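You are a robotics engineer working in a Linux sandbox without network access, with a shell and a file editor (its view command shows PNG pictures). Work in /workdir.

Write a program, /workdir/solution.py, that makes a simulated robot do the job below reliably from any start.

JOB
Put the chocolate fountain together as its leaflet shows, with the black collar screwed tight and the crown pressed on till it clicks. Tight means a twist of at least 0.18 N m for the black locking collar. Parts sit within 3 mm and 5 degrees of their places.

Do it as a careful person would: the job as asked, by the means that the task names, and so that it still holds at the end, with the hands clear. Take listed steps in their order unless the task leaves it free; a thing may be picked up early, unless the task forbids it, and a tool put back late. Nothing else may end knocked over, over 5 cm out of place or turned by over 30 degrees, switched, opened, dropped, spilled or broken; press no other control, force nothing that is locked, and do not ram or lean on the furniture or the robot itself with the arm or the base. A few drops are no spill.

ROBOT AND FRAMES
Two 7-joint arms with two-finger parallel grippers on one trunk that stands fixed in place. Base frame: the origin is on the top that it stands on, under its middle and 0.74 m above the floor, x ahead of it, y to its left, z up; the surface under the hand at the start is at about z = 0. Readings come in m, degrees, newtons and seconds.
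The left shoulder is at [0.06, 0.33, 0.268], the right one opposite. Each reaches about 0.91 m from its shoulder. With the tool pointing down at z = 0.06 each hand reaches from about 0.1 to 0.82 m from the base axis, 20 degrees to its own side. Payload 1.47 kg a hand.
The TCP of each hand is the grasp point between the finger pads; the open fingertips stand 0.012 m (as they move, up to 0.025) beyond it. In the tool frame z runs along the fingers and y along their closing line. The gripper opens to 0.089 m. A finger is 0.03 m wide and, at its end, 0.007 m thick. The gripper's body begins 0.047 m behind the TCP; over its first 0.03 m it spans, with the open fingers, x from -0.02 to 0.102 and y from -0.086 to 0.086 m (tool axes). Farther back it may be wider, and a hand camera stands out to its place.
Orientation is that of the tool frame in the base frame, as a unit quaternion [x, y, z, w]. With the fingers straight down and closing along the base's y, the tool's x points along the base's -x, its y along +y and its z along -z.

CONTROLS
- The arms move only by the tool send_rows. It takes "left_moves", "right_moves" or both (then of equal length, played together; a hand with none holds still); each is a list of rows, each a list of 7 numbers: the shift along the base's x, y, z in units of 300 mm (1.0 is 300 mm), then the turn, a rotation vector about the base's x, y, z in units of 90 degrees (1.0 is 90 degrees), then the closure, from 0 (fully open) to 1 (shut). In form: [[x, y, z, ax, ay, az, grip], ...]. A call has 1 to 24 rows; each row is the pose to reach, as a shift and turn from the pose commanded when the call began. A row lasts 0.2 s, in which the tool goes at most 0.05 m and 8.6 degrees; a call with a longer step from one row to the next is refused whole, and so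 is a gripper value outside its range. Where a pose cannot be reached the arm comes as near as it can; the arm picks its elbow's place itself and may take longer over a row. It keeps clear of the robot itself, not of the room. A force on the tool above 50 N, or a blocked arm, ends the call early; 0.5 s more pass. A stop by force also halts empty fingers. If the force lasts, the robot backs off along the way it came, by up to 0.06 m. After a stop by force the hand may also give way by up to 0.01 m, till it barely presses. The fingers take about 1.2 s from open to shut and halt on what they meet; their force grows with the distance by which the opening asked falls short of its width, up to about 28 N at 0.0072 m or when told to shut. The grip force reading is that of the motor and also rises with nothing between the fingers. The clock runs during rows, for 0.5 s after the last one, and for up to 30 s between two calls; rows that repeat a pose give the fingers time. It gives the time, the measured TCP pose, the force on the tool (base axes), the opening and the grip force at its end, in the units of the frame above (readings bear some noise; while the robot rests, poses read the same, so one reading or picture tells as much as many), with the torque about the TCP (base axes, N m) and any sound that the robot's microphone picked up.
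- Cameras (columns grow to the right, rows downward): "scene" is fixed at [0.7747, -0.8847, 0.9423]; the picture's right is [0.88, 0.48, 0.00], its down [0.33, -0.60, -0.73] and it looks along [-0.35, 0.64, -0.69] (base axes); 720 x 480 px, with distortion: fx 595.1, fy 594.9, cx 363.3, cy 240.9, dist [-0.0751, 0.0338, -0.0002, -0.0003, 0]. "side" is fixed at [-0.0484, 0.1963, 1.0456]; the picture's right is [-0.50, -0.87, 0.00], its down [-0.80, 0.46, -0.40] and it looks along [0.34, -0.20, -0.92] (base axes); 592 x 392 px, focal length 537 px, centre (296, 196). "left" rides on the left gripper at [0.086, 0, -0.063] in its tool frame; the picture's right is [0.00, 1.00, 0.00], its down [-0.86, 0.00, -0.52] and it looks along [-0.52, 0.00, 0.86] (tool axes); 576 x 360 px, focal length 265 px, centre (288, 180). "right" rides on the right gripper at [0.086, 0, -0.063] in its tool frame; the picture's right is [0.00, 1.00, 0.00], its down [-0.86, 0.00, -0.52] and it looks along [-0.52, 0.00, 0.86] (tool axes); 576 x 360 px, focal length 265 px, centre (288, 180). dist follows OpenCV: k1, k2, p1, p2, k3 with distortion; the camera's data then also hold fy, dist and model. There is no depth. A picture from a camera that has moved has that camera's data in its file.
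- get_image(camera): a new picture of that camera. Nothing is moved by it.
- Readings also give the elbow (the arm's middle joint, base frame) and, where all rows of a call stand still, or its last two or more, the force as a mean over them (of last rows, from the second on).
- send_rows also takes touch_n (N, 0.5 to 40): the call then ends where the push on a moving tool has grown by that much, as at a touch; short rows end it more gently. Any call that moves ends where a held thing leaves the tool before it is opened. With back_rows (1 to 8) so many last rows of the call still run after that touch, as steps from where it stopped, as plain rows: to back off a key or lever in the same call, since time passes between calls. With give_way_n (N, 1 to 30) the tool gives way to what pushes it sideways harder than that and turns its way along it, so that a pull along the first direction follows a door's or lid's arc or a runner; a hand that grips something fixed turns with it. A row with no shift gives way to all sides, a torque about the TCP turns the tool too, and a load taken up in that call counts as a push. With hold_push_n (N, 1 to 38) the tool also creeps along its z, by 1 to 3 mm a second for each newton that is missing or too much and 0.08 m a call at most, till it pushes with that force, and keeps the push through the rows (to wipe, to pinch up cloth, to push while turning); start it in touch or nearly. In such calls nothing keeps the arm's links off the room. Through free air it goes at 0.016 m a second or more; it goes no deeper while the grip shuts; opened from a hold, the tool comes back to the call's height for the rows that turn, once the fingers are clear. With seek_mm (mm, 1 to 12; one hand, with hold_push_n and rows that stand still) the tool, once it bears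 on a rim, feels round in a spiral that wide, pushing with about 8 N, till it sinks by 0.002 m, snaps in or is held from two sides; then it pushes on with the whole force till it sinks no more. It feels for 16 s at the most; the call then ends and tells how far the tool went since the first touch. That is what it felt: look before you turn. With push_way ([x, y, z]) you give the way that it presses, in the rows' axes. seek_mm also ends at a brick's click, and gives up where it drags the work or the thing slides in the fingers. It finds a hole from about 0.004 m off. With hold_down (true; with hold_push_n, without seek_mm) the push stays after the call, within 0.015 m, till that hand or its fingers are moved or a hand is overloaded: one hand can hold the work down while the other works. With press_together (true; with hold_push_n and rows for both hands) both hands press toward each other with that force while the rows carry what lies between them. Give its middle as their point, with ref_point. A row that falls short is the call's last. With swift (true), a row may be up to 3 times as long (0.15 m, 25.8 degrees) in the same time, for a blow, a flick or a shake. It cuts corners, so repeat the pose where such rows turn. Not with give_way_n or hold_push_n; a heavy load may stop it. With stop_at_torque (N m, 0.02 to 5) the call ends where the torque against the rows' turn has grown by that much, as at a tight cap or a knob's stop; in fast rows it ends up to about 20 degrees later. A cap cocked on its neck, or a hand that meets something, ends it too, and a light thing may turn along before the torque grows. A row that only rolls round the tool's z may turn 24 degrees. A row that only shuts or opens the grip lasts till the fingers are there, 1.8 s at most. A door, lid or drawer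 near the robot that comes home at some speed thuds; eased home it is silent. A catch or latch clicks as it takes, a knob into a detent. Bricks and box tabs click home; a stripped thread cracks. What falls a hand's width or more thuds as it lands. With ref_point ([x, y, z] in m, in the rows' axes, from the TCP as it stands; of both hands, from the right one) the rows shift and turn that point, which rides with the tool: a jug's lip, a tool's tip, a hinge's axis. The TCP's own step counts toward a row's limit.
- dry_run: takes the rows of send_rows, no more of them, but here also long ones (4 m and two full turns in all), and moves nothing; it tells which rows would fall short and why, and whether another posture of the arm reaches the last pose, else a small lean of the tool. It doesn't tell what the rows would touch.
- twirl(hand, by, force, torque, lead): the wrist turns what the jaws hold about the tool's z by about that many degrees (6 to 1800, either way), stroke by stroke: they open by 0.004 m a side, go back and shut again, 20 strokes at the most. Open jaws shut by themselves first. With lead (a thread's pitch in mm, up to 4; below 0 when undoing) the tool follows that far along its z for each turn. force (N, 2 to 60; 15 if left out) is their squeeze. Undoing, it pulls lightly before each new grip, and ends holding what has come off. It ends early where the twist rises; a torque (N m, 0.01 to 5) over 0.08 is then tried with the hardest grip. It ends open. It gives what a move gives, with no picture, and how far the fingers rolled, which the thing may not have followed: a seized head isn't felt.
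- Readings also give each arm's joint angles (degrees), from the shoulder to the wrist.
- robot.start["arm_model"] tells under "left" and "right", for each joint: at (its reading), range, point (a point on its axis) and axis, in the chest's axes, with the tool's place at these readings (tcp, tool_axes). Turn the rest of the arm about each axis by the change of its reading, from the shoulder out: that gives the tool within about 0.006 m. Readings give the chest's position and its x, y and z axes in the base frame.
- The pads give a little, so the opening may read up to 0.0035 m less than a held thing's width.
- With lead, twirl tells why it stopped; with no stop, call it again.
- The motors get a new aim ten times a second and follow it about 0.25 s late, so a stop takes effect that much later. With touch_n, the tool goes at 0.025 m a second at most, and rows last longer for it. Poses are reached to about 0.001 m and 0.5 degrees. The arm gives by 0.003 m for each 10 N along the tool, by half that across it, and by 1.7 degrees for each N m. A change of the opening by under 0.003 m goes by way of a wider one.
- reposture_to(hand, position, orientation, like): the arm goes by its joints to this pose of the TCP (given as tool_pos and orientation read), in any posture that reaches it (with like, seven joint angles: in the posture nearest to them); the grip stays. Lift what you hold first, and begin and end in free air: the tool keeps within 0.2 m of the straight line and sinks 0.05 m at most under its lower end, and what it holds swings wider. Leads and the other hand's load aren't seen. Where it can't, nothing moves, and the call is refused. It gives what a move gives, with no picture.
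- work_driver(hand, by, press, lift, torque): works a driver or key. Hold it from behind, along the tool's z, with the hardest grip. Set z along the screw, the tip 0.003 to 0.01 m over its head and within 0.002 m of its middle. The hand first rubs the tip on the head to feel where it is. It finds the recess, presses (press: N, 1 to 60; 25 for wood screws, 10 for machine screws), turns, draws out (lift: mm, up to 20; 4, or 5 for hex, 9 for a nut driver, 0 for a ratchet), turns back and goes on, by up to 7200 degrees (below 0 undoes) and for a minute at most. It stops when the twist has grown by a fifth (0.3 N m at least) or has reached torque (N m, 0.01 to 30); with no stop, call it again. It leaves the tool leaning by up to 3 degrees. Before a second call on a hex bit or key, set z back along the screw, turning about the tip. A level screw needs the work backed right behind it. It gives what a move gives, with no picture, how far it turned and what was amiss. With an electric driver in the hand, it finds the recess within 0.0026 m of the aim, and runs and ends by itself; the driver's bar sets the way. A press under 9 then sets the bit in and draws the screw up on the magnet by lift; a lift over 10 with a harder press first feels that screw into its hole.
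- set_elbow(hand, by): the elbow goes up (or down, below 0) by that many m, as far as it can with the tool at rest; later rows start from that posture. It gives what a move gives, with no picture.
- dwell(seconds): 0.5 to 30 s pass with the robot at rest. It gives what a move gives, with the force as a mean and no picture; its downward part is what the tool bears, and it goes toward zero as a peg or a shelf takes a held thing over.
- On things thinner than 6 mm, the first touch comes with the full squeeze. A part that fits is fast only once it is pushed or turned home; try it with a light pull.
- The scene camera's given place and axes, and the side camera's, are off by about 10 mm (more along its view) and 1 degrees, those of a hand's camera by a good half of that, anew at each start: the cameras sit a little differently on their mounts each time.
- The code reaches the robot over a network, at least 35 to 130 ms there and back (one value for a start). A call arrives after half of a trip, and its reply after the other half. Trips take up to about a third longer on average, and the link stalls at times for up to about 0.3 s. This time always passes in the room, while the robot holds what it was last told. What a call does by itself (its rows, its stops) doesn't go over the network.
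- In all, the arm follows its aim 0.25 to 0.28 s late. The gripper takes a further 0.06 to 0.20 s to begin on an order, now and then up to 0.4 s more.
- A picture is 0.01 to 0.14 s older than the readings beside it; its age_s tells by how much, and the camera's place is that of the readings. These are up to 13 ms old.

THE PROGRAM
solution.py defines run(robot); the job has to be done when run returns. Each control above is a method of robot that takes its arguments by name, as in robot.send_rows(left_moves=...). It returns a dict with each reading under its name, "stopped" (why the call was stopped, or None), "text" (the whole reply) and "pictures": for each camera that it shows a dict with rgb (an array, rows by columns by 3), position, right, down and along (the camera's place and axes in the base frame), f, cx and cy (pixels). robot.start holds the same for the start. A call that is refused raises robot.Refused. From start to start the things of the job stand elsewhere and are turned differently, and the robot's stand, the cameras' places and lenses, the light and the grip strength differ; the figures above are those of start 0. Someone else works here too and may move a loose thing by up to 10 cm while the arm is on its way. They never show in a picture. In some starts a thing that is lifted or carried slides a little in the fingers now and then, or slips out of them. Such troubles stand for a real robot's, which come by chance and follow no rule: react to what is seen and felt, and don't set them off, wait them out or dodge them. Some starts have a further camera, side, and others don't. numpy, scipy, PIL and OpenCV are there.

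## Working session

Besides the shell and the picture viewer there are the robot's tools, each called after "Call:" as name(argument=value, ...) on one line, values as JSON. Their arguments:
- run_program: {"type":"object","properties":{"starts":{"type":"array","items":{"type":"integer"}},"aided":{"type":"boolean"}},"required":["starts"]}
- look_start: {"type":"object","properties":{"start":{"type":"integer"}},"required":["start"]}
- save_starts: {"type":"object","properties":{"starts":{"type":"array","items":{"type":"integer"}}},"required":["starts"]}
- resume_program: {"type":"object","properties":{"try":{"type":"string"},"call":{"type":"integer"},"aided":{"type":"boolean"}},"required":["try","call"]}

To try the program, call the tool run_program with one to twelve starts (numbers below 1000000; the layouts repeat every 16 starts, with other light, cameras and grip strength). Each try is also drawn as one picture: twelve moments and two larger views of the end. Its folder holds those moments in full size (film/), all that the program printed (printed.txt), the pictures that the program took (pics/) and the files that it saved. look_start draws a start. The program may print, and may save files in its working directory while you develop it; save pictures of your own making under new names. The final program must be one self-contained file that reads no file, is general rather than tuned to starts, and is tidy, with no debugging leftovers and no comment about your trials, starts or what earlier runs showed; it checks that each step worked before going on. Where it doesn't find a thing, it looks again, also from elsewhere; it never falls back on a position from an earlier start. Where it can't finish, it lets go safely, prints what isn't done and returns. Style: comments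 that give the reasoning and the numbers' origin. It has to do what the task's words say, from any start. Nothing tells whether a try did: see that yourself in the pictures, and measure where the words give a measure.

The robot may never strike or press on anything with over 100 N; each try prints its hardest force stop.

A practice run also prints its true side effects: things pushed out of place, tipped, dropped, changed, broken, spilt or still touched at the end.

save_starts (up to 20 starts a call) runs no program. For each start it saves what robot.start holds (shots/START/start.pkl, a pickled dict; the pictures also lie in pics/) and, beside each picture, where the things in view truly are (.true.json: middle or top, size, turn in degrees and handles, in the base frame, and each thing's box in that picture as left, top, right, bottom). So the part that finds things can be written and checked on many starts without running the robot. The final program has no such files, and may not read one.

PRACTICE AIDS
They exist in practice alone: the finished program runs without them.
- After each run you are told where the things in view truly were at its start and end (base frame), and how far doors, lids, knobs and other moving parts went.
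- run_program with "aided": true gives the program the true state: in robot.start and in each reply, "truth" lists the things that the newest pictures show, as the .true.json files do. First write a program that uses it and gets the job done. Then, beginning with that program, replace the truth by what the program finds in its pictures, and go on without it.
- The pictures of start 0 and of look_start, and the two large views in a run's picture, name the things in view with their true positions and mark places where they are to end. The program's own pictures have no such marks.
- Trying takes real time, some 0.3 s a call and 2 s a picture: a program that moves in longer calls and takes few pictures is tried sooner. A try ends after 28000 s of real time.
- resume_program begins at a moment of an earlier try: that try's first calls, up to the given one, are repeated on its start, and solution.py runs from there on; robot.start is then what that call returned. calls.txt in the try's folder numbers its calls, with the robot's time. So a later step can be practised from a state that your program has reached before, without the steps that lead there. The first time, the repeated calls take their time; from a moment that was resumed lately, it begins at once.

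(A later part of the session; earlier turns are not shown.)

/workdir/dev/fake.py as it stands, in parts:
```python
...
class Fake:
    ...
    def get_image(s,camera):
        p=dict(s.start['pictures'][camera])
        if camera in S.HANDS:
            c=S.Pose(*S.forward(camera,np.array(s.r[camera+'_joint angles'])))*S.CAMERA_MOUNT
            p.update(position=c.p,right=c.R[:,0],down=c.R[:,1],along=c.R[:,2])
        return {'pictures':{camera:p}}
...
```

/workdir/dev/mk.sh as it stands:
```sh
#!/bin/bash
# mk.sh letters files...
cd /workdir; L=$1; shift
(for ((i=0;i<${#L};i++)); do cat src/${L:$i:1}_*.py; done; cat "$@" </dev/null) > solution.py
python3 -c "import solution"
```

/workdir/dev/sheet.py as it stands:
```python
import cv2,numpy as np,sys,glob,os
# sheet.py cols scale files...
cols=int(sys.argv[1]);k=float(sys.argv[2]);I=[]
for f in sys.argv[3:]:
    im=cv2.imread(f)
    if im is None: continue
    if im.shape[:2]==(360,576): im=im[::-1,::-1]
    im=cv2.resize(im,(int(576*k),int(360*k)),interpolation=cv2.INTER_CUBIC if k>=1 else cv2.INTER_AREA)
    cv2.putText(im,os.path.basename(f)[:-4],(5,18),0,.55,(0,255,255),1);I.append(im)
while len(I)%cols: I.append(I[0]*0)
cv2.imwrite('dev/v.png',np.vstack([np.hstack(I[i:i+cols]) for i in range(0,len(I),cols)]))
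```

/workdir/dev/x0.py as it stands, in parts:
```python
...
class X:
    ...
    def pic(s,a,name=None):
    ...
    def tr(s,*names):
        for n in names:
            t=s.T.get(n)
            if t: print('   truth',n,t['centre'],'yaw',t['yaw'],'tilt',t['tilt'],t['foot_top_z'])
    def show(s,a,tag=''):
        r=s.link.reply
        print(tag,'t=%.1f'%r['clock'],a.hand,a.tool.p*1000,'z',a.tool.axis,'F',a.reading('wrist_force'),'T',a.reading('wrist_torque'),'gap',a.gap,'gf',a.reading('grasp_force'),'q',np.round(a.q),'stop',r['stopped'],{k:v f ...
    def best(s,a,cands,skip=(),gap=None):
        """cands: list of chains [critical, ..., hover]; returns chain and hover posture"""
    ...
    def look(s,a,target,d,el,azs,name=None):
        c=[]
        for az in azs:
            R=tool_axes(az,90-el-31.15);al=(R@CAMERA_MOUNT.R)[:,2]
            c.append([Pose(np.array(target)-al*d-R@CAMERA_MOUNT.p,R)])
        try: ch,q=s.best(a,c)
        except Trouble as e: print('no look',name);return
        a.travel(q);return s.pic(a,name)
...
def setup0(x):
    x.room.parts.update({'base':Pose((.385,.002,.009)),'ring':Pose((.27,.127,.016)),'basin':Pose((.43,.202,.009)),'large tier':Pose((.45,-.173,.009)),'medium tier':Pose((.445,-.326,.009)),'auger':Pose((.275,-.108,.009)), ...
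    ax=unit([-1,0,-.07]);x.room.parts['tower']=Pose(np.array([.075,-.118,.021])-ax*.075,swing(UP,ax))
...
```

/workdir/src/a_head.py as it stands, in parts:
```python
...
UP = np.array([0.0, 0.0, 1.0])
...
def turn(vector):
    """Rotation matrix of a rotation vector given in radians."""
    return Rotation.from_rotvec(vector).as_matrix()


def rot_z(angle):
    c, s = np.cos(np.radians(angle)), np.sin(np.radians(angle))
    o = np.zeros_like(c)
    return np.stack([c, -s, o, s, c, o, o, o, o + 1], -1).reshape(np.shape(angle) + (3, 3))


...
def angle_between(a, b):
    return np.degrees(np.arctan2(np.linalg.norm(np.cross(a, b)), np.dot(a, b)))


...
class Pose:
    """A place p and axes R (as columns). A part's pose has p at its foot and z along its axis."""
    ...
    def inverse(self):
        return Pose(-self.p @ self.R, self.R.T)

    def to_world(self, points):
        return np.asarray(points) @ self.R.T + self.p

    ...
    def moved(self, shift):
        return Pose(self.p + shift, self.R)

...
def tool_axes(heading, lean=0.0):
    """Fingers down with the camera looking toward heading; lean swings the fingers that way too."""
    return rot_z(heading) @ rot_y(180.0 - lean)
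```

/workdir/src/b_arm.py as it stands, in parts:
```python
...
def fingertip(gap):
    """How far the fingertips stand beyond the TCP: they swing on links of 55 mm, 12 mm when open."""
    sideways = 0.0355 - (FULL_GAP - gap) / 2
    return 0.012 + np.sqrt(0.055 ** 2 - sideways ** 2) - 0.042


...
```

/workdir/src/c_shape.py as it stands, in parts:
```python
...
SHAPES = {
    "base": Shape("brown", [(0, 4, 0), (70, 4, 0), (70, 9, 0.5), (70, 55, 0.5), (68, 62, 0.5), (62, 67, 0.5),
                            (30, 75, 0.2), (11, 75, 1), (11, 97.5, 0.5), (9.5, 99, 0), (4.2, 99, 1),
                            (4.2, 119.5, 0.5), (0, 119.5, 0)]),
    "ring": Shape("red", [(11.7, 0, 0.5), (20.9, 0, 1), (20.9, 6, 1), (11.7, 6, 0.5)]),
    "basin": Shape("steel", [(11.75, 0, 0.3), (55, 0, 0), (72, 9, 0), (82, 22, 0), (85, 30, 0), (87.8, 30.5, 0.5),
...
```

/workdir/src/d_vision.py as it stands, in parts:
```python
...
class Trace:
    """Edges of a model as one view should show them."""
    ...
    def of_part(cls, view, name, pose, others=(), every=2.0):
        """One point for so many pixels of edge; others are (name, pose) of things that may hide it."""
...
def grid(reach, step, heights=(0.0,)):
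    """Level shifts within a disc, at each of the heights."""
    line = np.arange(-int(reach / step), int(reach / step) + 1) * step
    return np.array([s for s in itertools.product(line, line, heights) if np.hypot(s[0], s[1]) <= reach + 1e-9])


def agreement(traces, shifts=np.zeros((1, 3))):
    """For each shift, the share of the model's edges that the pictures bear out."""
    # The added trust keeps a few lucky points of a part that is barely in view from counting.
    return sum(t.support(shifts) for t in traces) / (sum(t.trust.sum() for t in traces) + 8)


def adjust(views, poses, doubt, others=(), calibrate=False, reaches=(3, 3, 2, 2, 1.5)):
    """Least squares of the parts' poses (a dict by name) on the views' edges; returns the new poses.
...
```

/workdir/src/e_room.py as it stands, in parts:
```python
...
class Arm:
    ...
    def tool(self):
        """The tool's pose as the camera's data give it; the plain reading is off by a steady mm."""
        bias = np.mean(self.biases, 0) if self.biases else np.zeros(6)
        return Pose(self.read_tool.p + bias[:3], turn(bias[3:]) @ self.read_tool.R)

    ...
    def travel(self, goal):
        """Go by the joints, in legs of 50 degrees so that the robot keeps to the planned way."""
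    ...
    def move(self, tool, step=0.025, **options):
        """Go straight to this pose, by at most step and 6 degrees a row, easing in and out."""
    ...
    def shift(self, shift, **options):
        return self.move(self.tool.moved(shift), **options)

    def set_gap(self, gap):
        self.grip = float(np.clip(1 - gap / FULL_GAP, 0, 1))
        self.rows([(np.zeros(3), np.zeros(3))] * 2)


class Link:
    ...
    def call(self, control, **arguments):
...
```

View /workdir/dev/v.png

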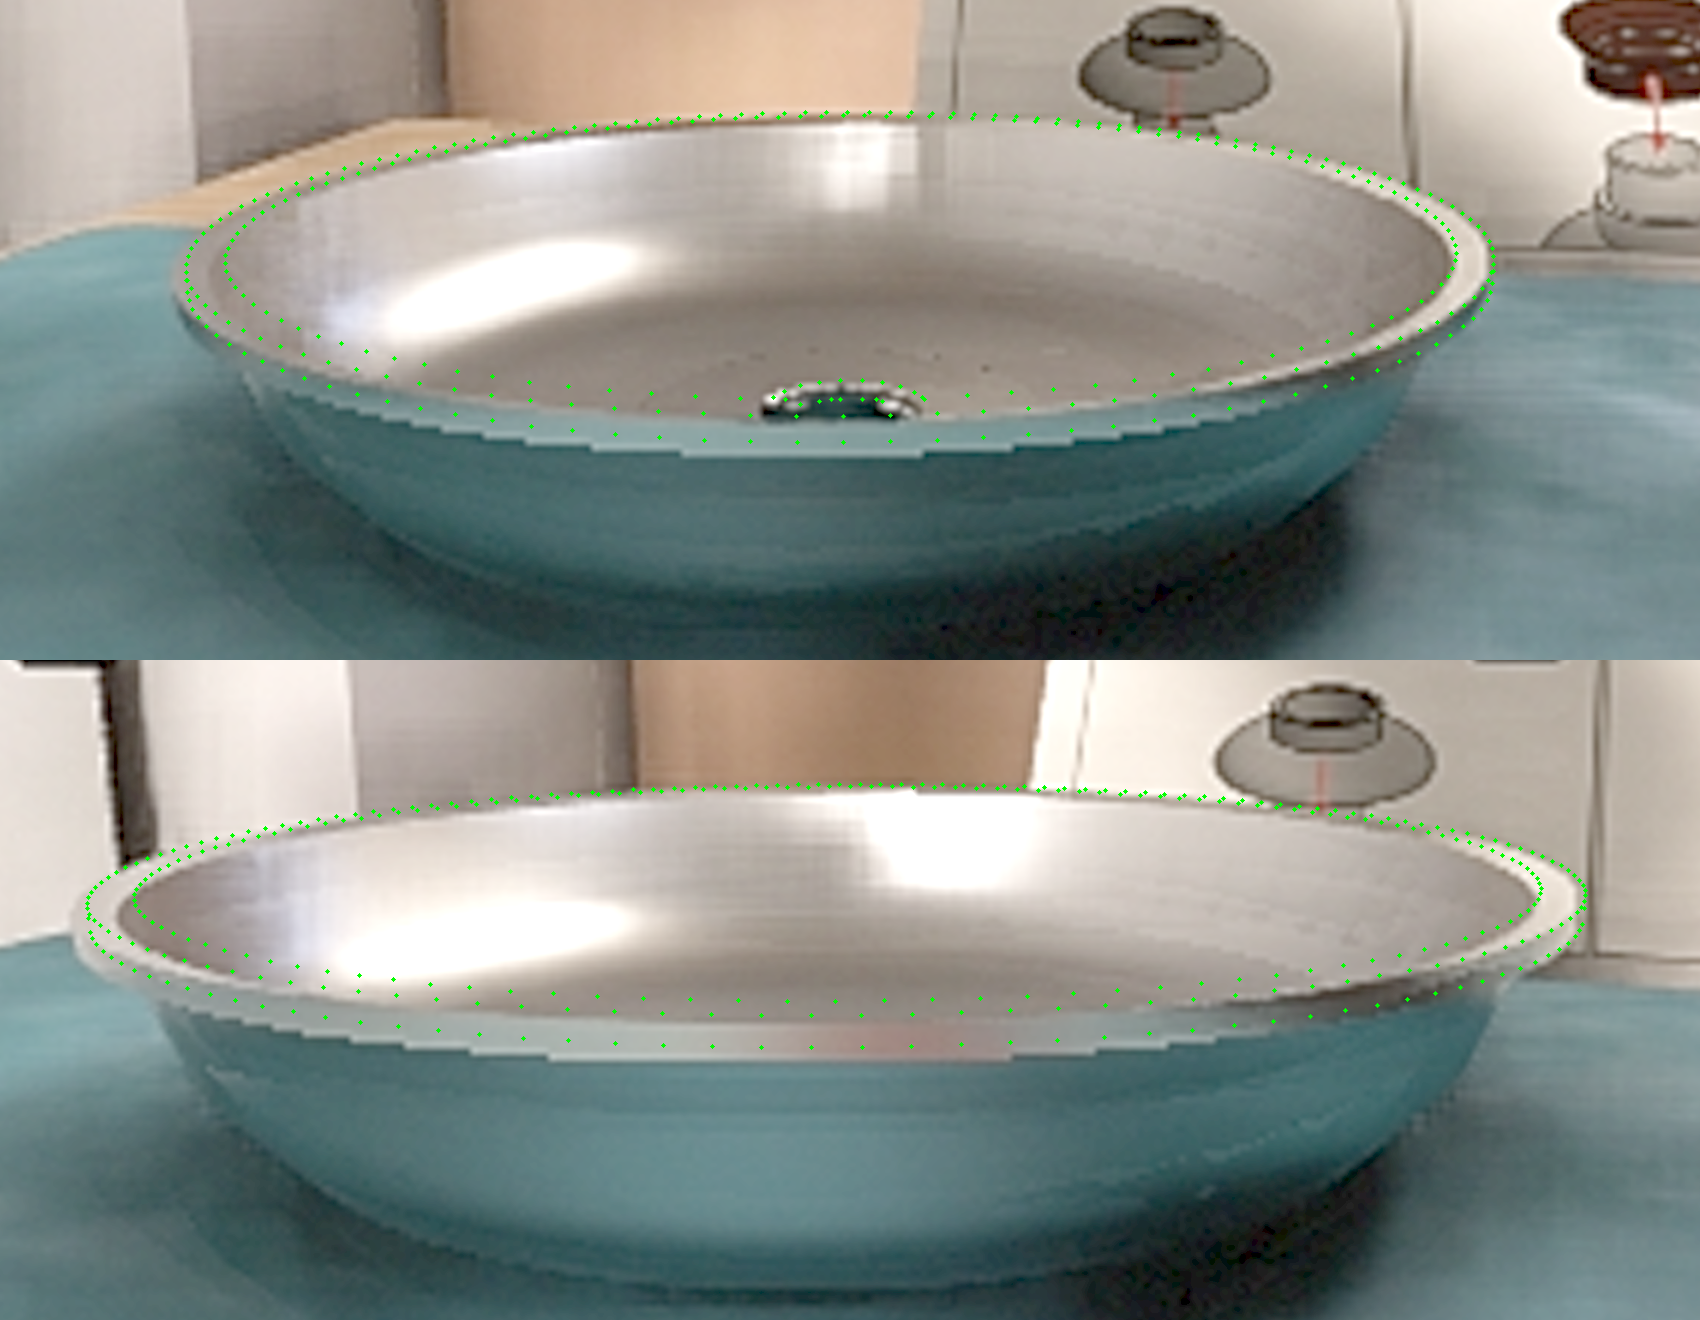

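```bash
cd /workdir && cat >> dev/x0.py <<'EOF'
def rim_grip(lean,depth,flip):
    c,s=np.cos(np.radians(lean)),np.sin(np.radians(lean))
    z=np.array([-s,0,-c]);n=np.array([c,0,-s]);y=n*flip
    outer,inner=np.array([.088,0,.030]),np.array([.08175,0,.033])
    p=outer+n*((inner-outer)@n)/2+z*(depth-fingertip(.007))
    return Pose(p,np.stack([np.cross(y,z),y,z],1))
def around(part,grip,step=15): return [part*Pose(R=rot_z(az))*grip for az in range(0,360,step)]
EOF
cat > dev/x4.py <<'EOF'
def run(robot):
    x=X(robot);setup0(x);R,L=x.arms['right'],x.arms['left'];P=x.room.parts
    AX=np.array([.385,.002,0]);P['ring']=Pose(AX+UP*.084)
    a=R;x.pic(a)
    for lean,depth in ((20,.018),(33,.022),(43,.022)):
        x.pic(a);c=x.T['basin']['centre'];P['basin']=Pose((c[0],c[1],.009))
        G=[g for f in (1,-1) for g in around(P['basin'],rim_grip(lean,depth,f))]
        ch,q=x.best(a,[[g,g.moved(-g.axis*.06)] for g in G],skip=['basin'],gap=.02)
        a.travel(q);a.set_gap(.02);a.move(ch[0],touch_n=5);x.show(a,'at %d'%lean)
        a.set_gap(0);x.show(a,'closed');x.pic(a,'b%d_closed'%lean);x.tr('basin')
        a.shift(UP*.05,step=.01);x.show(a,'lifted');x.pic(a,'b%d_lift'%lean);x.tr('basin')
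        x.link.call('dwell',seconds=3);x.show(a,'dwell');x.pic(a);x.tr('basin')
        a.shift(UP*.05,step=.04);a.shift(-UP*.05,step=.04);x.pic(a);x.tr('basin')
        cv2.imwrite('b%d_scene.png'%lean,robot.get_image(camera='scene')['pictures']['scene']['rgb'][:,:,::-1])
        a.move(ch[0],touch_n=8);a.set_gap(.02);a.move(ch[1])
EOF
dev/mk.sh abcde dev/x0.py dev/x4.py; sed -n 28,36p runs/006_start0/calls.txt
```

```text
28 33.3 s get_image
29 36.5 s send_rows
30 36.6 s get_image
31 38.0 s send_rows
32 39.6 s send_rows
33 39.6 s get_image
34 51.7 s reposture_to
35 53.3 s reposture_to
36 55.0 s reposture_to
```

Call:
resume_program(try="006_start0", call=33, aided=true)

```text
start 0: the program ran to its end; ended at 109 s after 53 calls; force stops 0; side effects: none; picture: runs/009_start0/film.png
truly, at the start (base frame, m): red sealing ring middle [0.27, 0.127, 0.019], turned -90.0 degrees; steel chocolate basin middle [0.43, 0.202, 0.026], turned -90.0 degrees; cream auger middle [0.275, -0.108, 0.073], turned -90.0 degrees; stepped steel tower middle [0.075, -0.118, 0.021], turned 91.0 degrees; large steel tier middle [0.45, -0.173, 0.025], turned -90.0 degrees; medium steel tier middle [0.445, -0.326, 0.024], turned -90.0 degrees; small steel tier middle [0.3, -0.313, 0.023], turned -90.0 degrees; black locking collar middle [0.195, 0.092, 0.012], turned 161.0 degrees; brown crown cup middle [0.231, 0.368, 0.021], turned -109.0 degrees; chocolate fountain base middle [0.38, 0.002, 0.069], turned -90.0 degrees; chocolate fountain leaflet middle [0.644, 0.002, 0.133], turned -90.0 degrees; teal fountain board middle [0.375, 0.002, 0.011], turned -90.0 degrees
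truly, at the end (base frame, m): red sealing ring middle [0.385, 0.002, 0.087], turned -105.0 degrees; steel chocolate basin middle [0.432, 0.204, 0.026], turned -89.0 degrees; cream auger middle [0.275, -0.108, 0.073], turned -90.0 degrees; stepped steel tower middle [0.075, -0.118, 0.021], turned 91.0 degrees; large steel tier middle [0.45, -0.173, 0.025], turned -90.0 degrees; medium steel tier middle [0.445, -0.326, 0.024], turned -90.0 degrees; small steel tier middle [0.3, -0.313, 0.023], turned -90.0 degrees; black locking collar middle [0.195, 0.092, 0.012], turned 161.0 degrees; brown crown cup middle [0.231, 0.368, 0.021], turned -109.0 degrees; chocolate fountain base middle [0.38, 0.002, 0.069], turned -90.0 degrees; teal fountain board middle [0.375, 0.002, 0.011], turned -90.0 degrees; white baking board middle [0.205, 0.002, -0.184], turned -90.0 degrees; chocolate fountain leaflet middle [0.644, 0.002, 0.133], turned -90.0 degrees
ne {}
   truth basin [0.425, 0.203, 0.058] yaw -89.0 tilt 12 [0.025, 0.092]
   truth basin [0.426, 0.202, 0.059] yaw -89.0 tilt 12 [0.025, 0.093]
at 33 t=71.1 right [341.44 203.18  43.64] z [ 0.54 -0.   -0.84] F [-0.3 -0.3  0.4] T [-0.04  0.    0.  ] gap 0.0203 gf 0.0 q [ 86.  37. -18. 106. -38.  34.  13.] stop None {"right joints allow a turn about the tool's z of": [200.0, -200.0]}
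closed t=72.7 right [340.94 202.88  43.34] z [ 0.54 -0.   -0.84] F [ 0.   0.4 -0.2] T [-0.03  0.13 -0.01] gap 0.0065 gf 27.9 q [ 86.  36. -18. 106. -38.  34.  13.] stop None {"right joints allow a turn about the tool's z of": [200.0, -200.0]}
   truth basin [0.428, 0.203, 0.028] yaw -89.0 tilt 2 [0.008, 0.048]
lifted t=74.5 right [342.54 203.75  92.65] z [ 0.54  0.   -0.84] F [ 0.2 -0.5 -0.8] T [-0.04  0.14 -0.01] gap 0.0065 gf 28.3 q [ 85.  31. -17. 106. -37.  39.  10.] stop None {"right joints allow a turn about the tool's z of": [200.0, -190.0]}
   truth basin [0.429, 0.204, 0.077] yaw -89.0 tilt 2 [0.057, 0.097]
dwell t=78.2 right [342.49 203.67  92.37] z [ 0.54 -0.   -0.84] F [ 0.  -0.1 -1.9] T [0.   0.15 0.02] gap 0.0065 gf 27.9 q [ 85.  31. -17. 106. -37.  39.  10.] stop None {}
   truth basin [0.429, 0.204, 0.077] yaw -89.0 tilt 2 [0.057, 0.097]
   truth basin [0.43, 0.203, 0.077] yaw -89.0 tilt 2 [0.057, 0.098]
at 43 t=93.1 right [343.84 179.53  43.26] z [ 0.66  0.18 -0.73] F [ 0.4 -0.3  0.4] T [-0.02 -0.02 -0.01] gap 0.0202 gf 0.1 q [ 84.  31. -19. 117. -76.  25.  34.] stop None {"right joints allow a turn about the tool's z of": [200.0, -210.0]}
closed t=95.5 right [343.94 179.33  43.06] z [ 0.65  0.17 -0.74] F [ 0.  -0.7  0.1] T [-0.05  0.19 -0.03] gap 0.005 gf 26.7 q [ 84.  31. -18. 116. -75.  26.  33.] stop None {"right joints allow a turn about the tool's z of": [200.0, -210.0]}
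   truth basin [0.429, 0.203, 0.042] yaw -89.0 tilt 12 [0.005, 0.079]
lifted t=97.6 right [344.72 180.13  93.98] z [ 0.66  0.17 -0.73] F [-0.5 -0.1 -1. ] T [-0.04  0.15  0.01] gap 0.005 gf 27.1 q [ 83.  24. -17. 118. -70.  29.  25.] stop None {"right joints allow a turn about the tool's z of": [200.0, -200.0]}
   truth basin [0.43, 0.204, 0.094] yaw -88.0 tilt 12 [0.056, 0.132]
dwell t=101.2 right [345.01 180.14  93.78] z [ 0.66  0.17 -0.73] F [ 0.3 -0.2 -2. ] T [-0.02  0.15  0.01] gap 0.005 gf 26.1 q [ 83.  24. -17. 118. -70.  29.  25.] stop None {}
   truth basin [0.43, 0.204, 0.094] yaw -88.0 tilt 12 [0.055, 0.132]
   truth basin [0.429, 0.205, 0.093] yaw -88.0 tilt 12 [0.055, 0.131]
```

```bash
cd /workdir && cut -c1-200 runs/009_start0/printed.txt; python3 dev/sheet.py 3 1.0 runs/009_start0/b{20,33,43}_{closed,lift,scene}.png
```

```text
at 20 t=49.8 right [343.03 202.01  47.05] z [ 0.34 -0.   -0.94] F [-0.3 -0.3  0. ] T [-0.03  0.    0.01] gap 0.0197 gf 0.1 q [ 83.  36. -19. 104. -14.  35. -10.] stop None {"right joints allow a turn 
closed t=51.4 right [343.03 202.81  47.95] z [ 0.36 -0.   -0.93] F [ 0.8 -0.6  2.6] T [ 0.05 -0.52 -0.17] gap 0.0073 gf 28.4 q [ 84.  36. -19. 104. -15.  35.  -9.] stop None {"right joints allow a tur
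   truth basin [0.429, 0.203, 0.026] yaw -90.0 tilt 0 [0.009, 0.043]
lifted t=53.4 right [343.08 202.59  96.53] z [ 0.34 -0.   -0.94] F [ 0.4  0.3 -1.8] T [ 0.03  0.11 -0.01] gap 0.0065 gf 28.1 q [ 83.  31. -18. 103. -14.  41. -12.] stop None {"right joints allow a tur
   truth basin [0.425, 0.203, 0.059] yaw -89.0 tilt 12 [0.025, 0.093]
dwell t=57.1 right [343.2  202.62  96.28] z [ 0.34 -0.   -0.94] F [-0.4 -0.2 -1.6] T [-0.01  0.14 -0.01] gap 0.0065 gf 28.1 q [ 83.  31. -18. 103. -14.  41. -12.] stop None {}
   truth basin [0.425, 0.203, 0.058] yaw -89.0 tilt 12 [0.025, 0.092]
   truth basin [0.426, 0.202, 0.059] yaw -89.0 tilt 12 [0.025, 0.093]
at 33 t=71.1 right [341.44 203.18  43.64] z [ 0.54 -0.   -0.84] F [-0.3 -0.3  0.4] T [-0.04  0.    0.  ] gap 0.0203 gf 0.0 q [ 86.  37. -18. 106. -38.  34.  13.] stop None {"right joints allow a turn 
closed t=72.7 right [340.94 202.88  43.34] z [ 0.54 -0.   -0.84] F [ 0.   0.4 -0.2] T [-0.03  0.13 -0.01] gap 0.0065 gf 27.9 q [ 86.  36. -18. 106. -38.  34.  13.] stop None {"right joints allow a tur
   truth basin [0.428, 0.203, 0.028] yaw -89.0 tilt 2 [0.008, 0.048]
lifted t=74.5 right [342.54 203.75  92.65] z [ 0.54  0.   -0.84] F [ 0.2 -0.5 -0.8] T [-0.04  0.14 -0.01] gap 0.0065 gf 28.3 q [ 85.  31. -17. 106. -37.  39.  10.] stop None {"right joints allow a tur
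   truth basin [0.429, 0.204, 0.077] yaw -89.0 tilt 2 [0.057, 0.097]
dwell t=78.2 right [342.49 203.67  92.37] z [ 0.54 -0.   -0.84] F [ 0.  -0.1 -1.9] T [0.   0.15 0.02] gap 0.0065 gf 27.9 q [ 85.  31. -17. 106. -37.  39.  10.] stop None {}
   truth basin [0.429, 0.204, 0.077] yaw -89.0 tilt 2 [0.057, 0.097]
   truth basin [0.43, 0.203, 0.077] yaw -89.0 tilt 2 [0.057, 0.098]
at 43 t=93.1 right [343.84 179.53  43.26] z [ 0.66  0.18 -0.73] F [ 0.4 -0.3  0.4] T [-0.02 -0.02 -0.01] gap 0.0202 gf 0.1 q [ 84.  31. -19. 117. -76.  25.  34.] stop None {"right joints allow a turn 
closed t=95.5 right [343.94 179.33  43.06] z [ 0.65  0.17 -0.74] F [ 0.  -0.7  0.1] T [-0.05  0.19 -0.03] gap 0.005 gf 26.7 q [ 84.  31. -18. 116. -75.  26.  33.] stop None {"right joints allow a turn
   truth basin [0.429, 0.203, 0.042] yaw -89.0 tilt 12 [0.005, 0.079]
lifted t=97.6 right [344.72 180.13  93.98] z [ 0.66  0.17 -0.73] F [-0.5 -0.1 -1. ] T [-0.04  0.15  0.01] gap 0.005 gf 27.1 q [ 83.  24. -17. 118. -70.  29.  25.] stop None {"right joints allow a turn
   truth basin [0.43, 0.204, 0.094] yaw -88.0 tilt 12 [0.056, 0.132]
dwell t=101.2 right [345.01 180.14  93.78] z [ 0.66  0.17 -0.73] F [ 0.3 -0.2 -2. ] T [-0.02  0.15  0.01] gap 0.005 gf 26.1 q [ 83.  24. -17. 118. -70.  29.  25.] stop None {}
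   truth basin [0.43, 0.204, 0.094] yaw -88.0 tilt 12 [0.055, 0.132]
   truth basin [0.429, 0.205, 0.093] yaw -88.0 tilt 12 [0.055, 0.131]
```

View /workdir/dev/v.png

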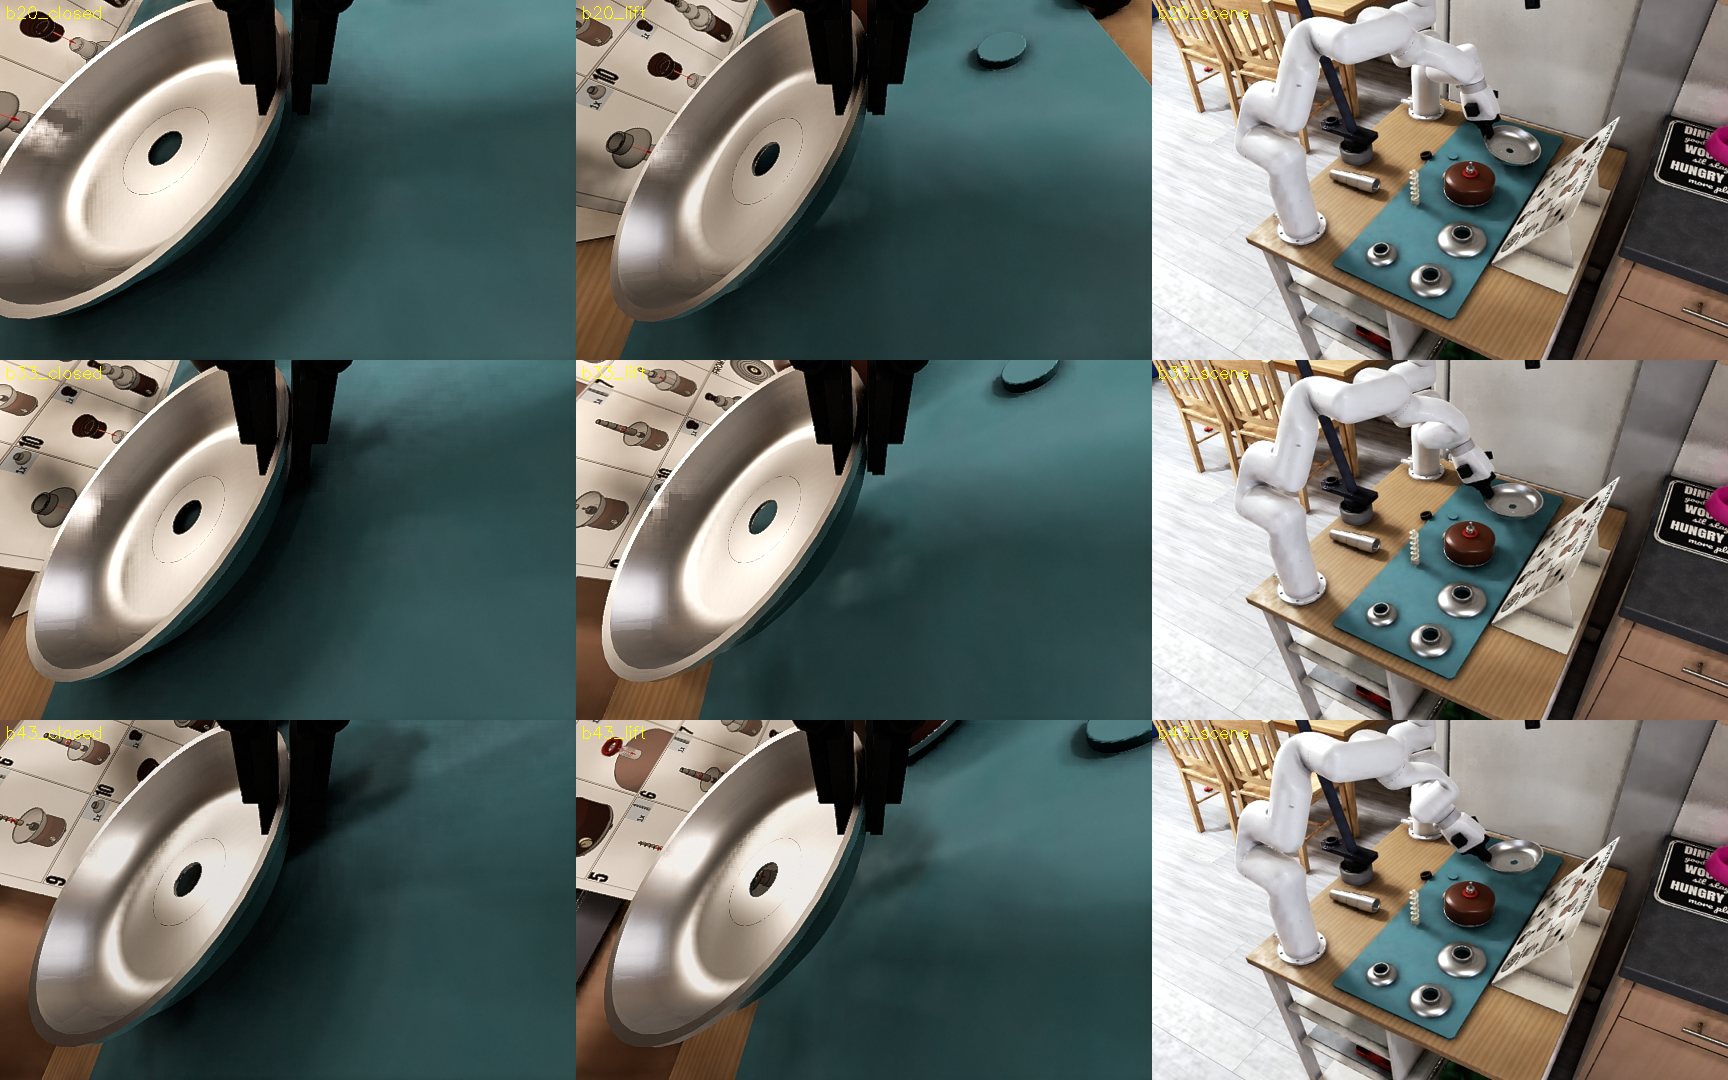

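```bash
cd /workdir && cat >> dev/x0.py <<'EOF'
AX=np.array([.385,.002,0])
FREE=np.diag([.004,.004,.004,.15,.15,.15])
def showp(tag,n,p): print('   fit',tag,n,p.to_world(UP*SHAPES[n].height/2)*1000,'axis',np.round(p.axis,3),'tilt %.1f'%angle_between(p.axis,UP))
def top_grip(r,z,lean=0):
    R=tool_axes(0,lean);corner=np.array([-.015*(lean<0),0,fingertip(2*r)])
    return Pose(UP*z-R@corner,R)
def pick(x,a,n,grips,open_gap,fit=True,back=.06,lift=.06):
    P=x.room.parts
    ch,q=x.best(a,[[g,g.moved(-g.axis*back)] for G in grips for g in around(P[n],G)],skip=[n],gap=open_gap)
    a.travel(q);a.set_gap(open_gap);x.pic(a,n+'_hover');a.move(ch[0],touch_n=5);x.show(a,n+' at');x.pic(a,n+'_at')
    a.set_gap(0);x.show(a,'closed');x.pic(a,n+'_closed');x.tr(n)
    a.held,a.in_hand=n,a.tool.inverse()*P.pop(n)
    a.shift(UP*lift,step=.015);x.show(a,'lifted');v=x.pic(a,n+'_lift');x.tr(n)
    p=v.tool*a.in_hand;showp('prior',n,p)
    if fit:
        p=adjust([v],{n:p},np.diag([.002,.002,.002,.05,.05,.05]),reaches=(6,4,3,2,2))[n];showp('inhand',n,p);a.in_hand=v.tool.inverse()*p
def carry(x,a,z,clear):
    n=a.held;seat=Pose(AX+UP*z);G=a.in_hand.inverse()
    ch,q=x.best(a,[[g,g.moved(UP*(clear-z+.025))] for g in around(seat,G)],skip=list(x.stack))
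    a.travel(q);a.move(ch[0].moved(UP*(clear-z)));x.pic(a,n+'_over');x.tr(n);return ch[0]
def release(x,a,z,gap,back=.07):
    n=a.held;a.set_gap(gap);a.held=None;x.room.parts[n]=Pose(AX+UP*z);x.stack.append(n);a.shift(-a.tool.axis*back);x.pic(a,n+'_done');x.tr(n,'base')
def locate(x,a,n,azs,d=.15,el=55):
    P=x.room.parts;V=[]
    for i,az in enumerate(azs):
        v=x.look(a,P[n].to_world(UP*SHAPES[n].height/2),d,el,[az,az+15,az-15,az+30,az-30],'%s_look%d'%(n,i))
        if v: V.append(v)
    sh=grid(.008,.001);P[n]=P[n].moved(sh[agreement([Trace.of_part(v,n,P[n]) for v in V],sh).argmax()])
    P[n]=adjust(V,{n:P[n]},FREE,reaches=(5,4,3,2,2))[n];showp('',n,P[n]);x.tr(n)
EOF
cat > dev/x5.py <<'EOF'
def run(robot):
    x=X(robot);setup0(x);R,L=x.arms['right'],x.arms['left'];P=x.room.parts
    P['ring']=Pose(AX+UP*.084);x.stack=['base','ring']
    a=R;x.pic(a)
    pick(x,a,'basin',[rim_grip(31.5,.022,f) for f in (1,-1)],.02)
    g=carry(x,a,.090,.112)
    a.move(g.moved(-UP*.004),step=.003,touch_n=4);x.show(a,'down');print('   left',(a.tool.p-g.p)*1000);x.pic(a,'basin_down');x.tr('basin','base')
    release(x,a,.090,.02,.05)
    ax=turn([0,np.radians(-17),0]);P['collar']=Pose(np.array([.195,.092,.012])-ax@UP*.0075,ax)
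    locate(x,a,'collar',(60,150))
    pick(x,a,'collar',[top_grip(.018,.003)],.056)
    g=carry(x,a,.093,.133)
    a.move(g.moved(-UP*.004),step=.003,touch_n=4);x.show(a,'down');print('   left',(a.tool.p-g.p)*1000);x.pic(a,'collar_down');x.tr('collar','basin','ring','base')
    r=x.link.call('twirl',hand='right',by=720,force=15,torque=.25,lead=2);print(r['text'].split('chest axes')[1]);x.show(a,'twirl');print('   left',(a.tool.p-g.p)*1000);x.pic(a,'collar_tw');x.tr('collar','basin','base')
EOF
dev/mk.sh abcde dev/x0.py dev/x5.py
```

```text
(no output)
```

Call:
resume_program(try="006_start0", call=33, aided=true)

```text
start 0: the program ran to its end; ended at 142 s after 43 calls; force stops 0; side effects: none; picture: runs/010_start0/film.png
truly, at the start (base frame, m): red sealing ring middle [0.27, 0.127, 0.019], turned -90.0 degrees; steel chocolate basin middle [0.43, 0.202, 0.026], turned -90.0 degrees; cream auger middle [0.275, -0.108, 0.073], turned -90.0 degrees; stepped steel tower middle [0.075, -0.118, 0.021], turned 91.0 degrees; large steel tier middle [0.45, -0.173, 0.025], turned -90.0 degrees; medium steel tier middle [0.445, -0.326, 0.024], turned -90.0 degrees; small steel tier middle [0.3, -0.313, 0.023], turned -90.0 degrees; black locking collar middle [0.195, 0.092, 0.012], turned 161.0 degrees; brown crown cup middle [0.231, 0.368, 0.021], turned -109.0 degrees; chocolate fountain base middle [0.38, 0.002, 0.069], turned -90.0 degrees; chocolate fountain leaflet middle [0.644, 0.002, 0.133], turned -90.0 degrees; teal fountain board middle [0.375, 0.002, 0.011], turned -90.0 degrees
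truly, at the end (base frame, m): red sealing ring middle [0.384, 0.003, 0.087], turned -105.0 degrees; steel chocolate basin middle [0.385, 0.002, 0.107], turned -135.0 degrees; cream auger middle [0.275, -0.108, 0.073], turned -90.0 degrees; stepped steel tower middle [0.075, -0.118, 0.021], turned 91.0 degrees; large steel tier middle [0.45, -0.173, 0.025], turned -90.0 degrees; medium steel tier middle [0.445, -0.326, 0.024], turned -90.0 degrees; small steel tier middle [0.3, -0.313, 0.023], turned -90.0 degrees; black locking collar middle [0.385, 0.002, 0.102], turned 104.0 degrees; chocolate fountain base middle [0.38, 0.002, 0.069], turned -90.0 degrees; teal fountain board middle [0.375, 0.002, 0.011], turned -90.0 degrees; chocolate fountain leaflet middle [0.644, 0.002, 0.133], turned -90.0 degrees; white baking board middle [0.205, 0.002, -0.184], turned -90.0 degrees
9  32.98] z [ 0.28  0.   -0.96] F [-0.1  0.2 -0.3] T [0.01 0.04 0.  ] gap 0.0352 gf 28.1 q [115.  18. -36. 138. -13.  25. 121.] stop None {"right joints allow a turn about the tool's z of": [90.0, -320.0]}
   truth collar [0.195, 0.093, 0.012] yaw 161.0 tilt 17 [-0.002, 0.027]
lifted t=81.2 right [189.02  91.47  91.58] z [ 0.28  0.   -0.96] F [ 0.5 -0.2  0.2] T [ 0.01 -0.01 -0.01] gap 0.0352 gf 27.9 q [118.   7. -39. 137. -19.  36. 124.] stop None {"right joints allow a turn about the tool's z of": [90.0, -300.0]}
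   truth collar [0.194, 0.092, 0.071] yaw 161.0 tilt 17 [0.057, 0.085]
   fit prior collar [193.89  90.73  71.52] axis [-0.28  0.    0.96] tilt 16.4
   fit inhand collar [193.64  91.7   70.59] axis [-0.3  -0.01  0.95] tilt 17.2
  REP right dt 2.1 [118.   7. -39. 137. -19.  36. 124.] -> [100.   2. -56. 114.  -0.  48. 127.] got [ 95.   1. -50. 114.  -1.  48. 127.] None
  REP right dt 1.0 [ 95.   1. -50. 114.  -1.  48. 127.] -> [103.   4. -59. 122.   5.  57. 131.] got [ 93.   3. -48. 122.   4.  57. 132.] None
   truth collar [0.385, 0.001, 0.141] yaw 102.0 tilt 0 [0.134, 0.149]
down t=88.9 right [385.9    0.85 127.98] z [-0.02  0.01 -1.  ] F [ 1.4  0.3 -0.7] T [-0.06  0.07  0.01] gap 0.0352 gf 28.0 q [ 96.  11. -52. 126.  14.  48. 126.] stop stopped in row 14 (right hand): the force on the tool changed by as much as was asked; the commanded pose now lies on the row's line, as far along as the tool got {"right joints allow a turn about the tool's z of": [80.0, -300.0], 'stopped in row 14 (right hand)': "the force on the tool changed by as much as was asked; the commanded pose now lies on the row's line, as far along as the tool got"}
   left [0.03 0.63 6.11]
   truth collar [0.385, 0.002, 0.106] yaw 102.0 tilt 0 [0.099, 0.114]
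   truth basin [0.385, 0.002, 0.107] yaw -135.0 tilt 0 [0.09, 0.123]
   truth ring [0.385, 0.002, 0.087] yaw -105.0 tilt 0 [0.084, 0.09]
   truth base [0.38, 0.002, 0.069] yaw -90.0 tilt 0 [0.009, 0.129]
: [[1.0, 0.0, 0.0], [0.0, 1.0, 0.0], [0.0, 0.0, 1.0]]
fingers rolled: 720.0
strokes: 5
twirl t=141.6 right [385.28   0.64 123.57] z [-0.02  0.03 -1.  ] F [-0.2 -0.4  0.1] T [ 0.03  0.   -0.02] gap 0.0534 gf 0.1 q [ 79.   8. -34. 127.   9.  46. 129.] stop None {'fingers rolled': 720.0, 'strokes': 5}
   left [-0.59  0.42  1.71]
   truth collar [0.385, 0.002, 0.102] yaw 104.0 tilt 0 [0.095, 0.11]
   truth basin [0.385, 0.002, 0.107] yaw -135.0 tilt 0 [0.09, 0.123]
   truth base [0.38, 0.002, 0.069] yaw -90.0 tilt 0 [0.009, 0.129]
```

```bash
cd /workdir && cut -c1-260 runs/010_start0/printed.txt | sed 's/{"right joints.*//'; python3 dev/sheet.py 3 1.0 runs/010_start0/{basin_over,basin_down,basin_done,collar_look0,collar_at,collar_lift,collar_over,collar_down,collar_tw}.png
```

```text
  REP right dt 2.9 [ 80.   2. -34. 122.   1.  56.  75.] -> [ 88.  16. -30. 115. -14.  47.  41.] got [ 83.  15. -25. 115. -16.  48.  42.] None
basin at t=50.0 right [342.39 202.79  43.29] z [ 0.52  0.   -0.85] F [-0.3 -0.3  0.1] T [-0.03  0.    0.01] gap 0.0202 gf 0.1 q [ 90.  37. -24. 106. -31.  32.   8.] stop None 
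closed t=51.5 right [342.73 202.51  43.47] z [ 0.52  0.   -0.86] F [-0.3  0.   0.2] T [-0.02  0.13  0.03] gap 0.0064 gf 27.6 q [ 90.  37. -23. 106. -31.  32.   7.] stop None 
   truth basin [0.429, 0.203, 0.026] yaw -90.0 tilt 0 [0.009, 0.044]
lifted t=53.4 right [342.72 202.62 102.98] z [ 0.52  0.   -0.86] F [ 0.6 -1.  -2.1] T [0.01 0.18 0.01] gap 0.0064 gf 27.8 q [ 89.  30. -22. 106. -30.  39.   3.] stop None 
   truth basin [0.429, 0.203, 0.085] yaw -90.0 tilt 0 [0.068, 0.103]
   fit prior basin [429.85 201.92  84.93] axis [ 0. -0.  1.] tilt 0.1
   fit inhand basin [429.05 202.63  85.2 ] axis [-0.   -0.01  1.  ] tilt 0.8
  REP right dt 1.0 [ 80.  14. -19. 100. -28.  58.  25.] -> [ 88.  14. -20. 112. -25.  70.  34.] got [ 83.  14. -16. 112. -26.  70.  34.] None
   truth basin [0.386, 0.002, 0.129] yaw -135.0 tilt 1 [0.111, 0.147]
down t=60.2 right [324.22  63.96 123.73] z [ 0.36 -0.37 -0.85] F [-0.5  0.  -1.7] T [0.09 0.12 0.02] gap 0.0064 gf 28.0 q [ 82.  18. -15. 114. -27.  64.  38.] stop stopped in row 10 (right hand): the force on the tool changed by as much as was asked; the comma
   left [ 0.31  0.8  -0.67]
   truth basin [0.385, 0.002, 0.107] yaw -135.0 tilt 1 [0.088, 0.126]
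   truth base [0.38, 0.002, 0.069] yaw -90.0 tilt 0 [0.009, 0.129]
   truth basin [0.385, 0.002, 0.107] yaw -135.0 tilt 0 [0.09, 0.123]
   truth base [0.38, 0.002, 0.069] yaw -90.0 tilt 0 [0.009, 0.129]
  REP right dt 1.5 [ 85.  10. -22. 104. -12.  49.  76.] -> [103.  11. -35. 120.   3.  41. 113.] got [ 99.  10. -31. 120.   1.  41. 114.] None
   fit  collar [194.76  91.66  12.91] axis [-0.28  0.    0.96] tilt 16.4
   truth collar [0.195, 0.092, 0.012] yaw 161.0 tilt 17 [-0.001, 0.026]
  REP right dt 2.2 [108.  10. -36. 135.  15.  35. 120.] -> [124.   8. -44. 137. -19.  36. 126.] got [118.   7. -37. 137. -20.  37. 127.] None
collar at t=77.6 right [190.16  92.23  33.09] z [ 0.28  0.   -0.96] F [ 0.4  0.7 -0.3] T [-0.01 -0.01  0.  ] gap 0.0558 gf 0.0 q [115.  18. -36. 138. -13.  25. 121.] stop None 
closed t=79.3 right [190.14  92.19  32.98] z [ 0.28  0.   -0.96] F [-0.1  0.2 -0.3] T [0.01 0.04 0.  ] gap 0.0352 gf 28.1 q [115.  18. -36. 138. -13.  25. 121.] stop None 
   truth collar [0.195, 0.093, 0.012] yaw 161.0 tilt 17 [-0.002, 0.027]
lifted t=81.2 right [189.02  91.47  91.58] z [ 0.28  0.   -0.96] F [ 0.5 -0.2  0.2] T [ 0.01 -0.01 -0.01] gap 0.0352 gf 27.9 q [118.   7. -39. 137. -19.  36. 124.] stop None 
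   truth collar [0.194, 0.092, 0.071] yaw 161.0 tilt 17 [0.057, 0.085]
   fit prior collar [193.89  90.73  71.52] axis [-0.28  0.    0.96] tilt 16.4
   fit inhand collar [193.64  91.7   70.59] axis [-0.3  -0.01  0.95] tilt 17.2
  REP right dt 2.1 [118.   7. -39. 137. -19.  36. 124.] -> [100.   2. -56. 114.  -0.  48. 127.] got [ 95.   1. -50. 114.  -1.  48. 127.] None
  REP right dt 1.0 [ 95.   1. -50. 114.  -1.  48. 127.] -> [103.   4. -59. 122.   5.  57. 131.] got [ 93.   3. -48. 122.   4.  57. 132.] None
   truth collar [0.385, 0.001, 0.141] yaw 102.0 tilt 0 [0.134, 0.149]
down t=88.9 right [385.9    0.85 127.98] z [-0.02  0.01 -1.  ] F [ 1.4  0.3 -0.7] T [-0.06  0.07  0.01] gap 0.0352 gf 28.0 q [ 96.  11. -52. 126.  14.  48. 126.] stop stopped in row 14 (right hand): the force on the tool changed by as much as was asked; the co
   left [0.03 0.63 6.11]
   truth collar [0.385, 0.002, 0.106] yaw 102.0 tilt 0 [0.099, 0.114]
   truth basin [0.385, 0.002, 0.107] yaw -135.0 tilt 0 [0.09, 0.123]
   truth ring [0.385, 0.002, 0.087] yaw -105.0 tilt 0 [0.084, 0.09]
   truth base [0.38, 0.002, 0.069] yaw -90.0 tilt 0 [0.009, 0.129]
: [[1.0, 0.0, 0.0], [0.0, 1.0, 0.0], [0.0, 0.0, 1.0]]
fingers rolled: 720.0
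strokes: 5
twirl t=141.6 right [385.28   0.64 123.57] z [-0.02  0.03 -1.  ] F [-0.2 -0.4  0.1] T [ 0.03  0.   -0.02] gap 0.0534 gf 0.1 q [ 79.   8. -34. 127.   9.  46. 129.] stop None {'fingers rolled': 720.0, 'strokes': 5}
   left [-0.59  0.42  1.71]
   truth collar [0.385, 0.002, 0.102] yaw 104.0 tilt 0 [0.095, 0.11]
   truth basin [0.385, 0.002, 0.107] yaw -135.0 tilt 0 [0.09, 0.123]
   truth base [0.38, 0.002, 0.069] yaw -90.0 tilt 0 [0.009, 0.129]
```

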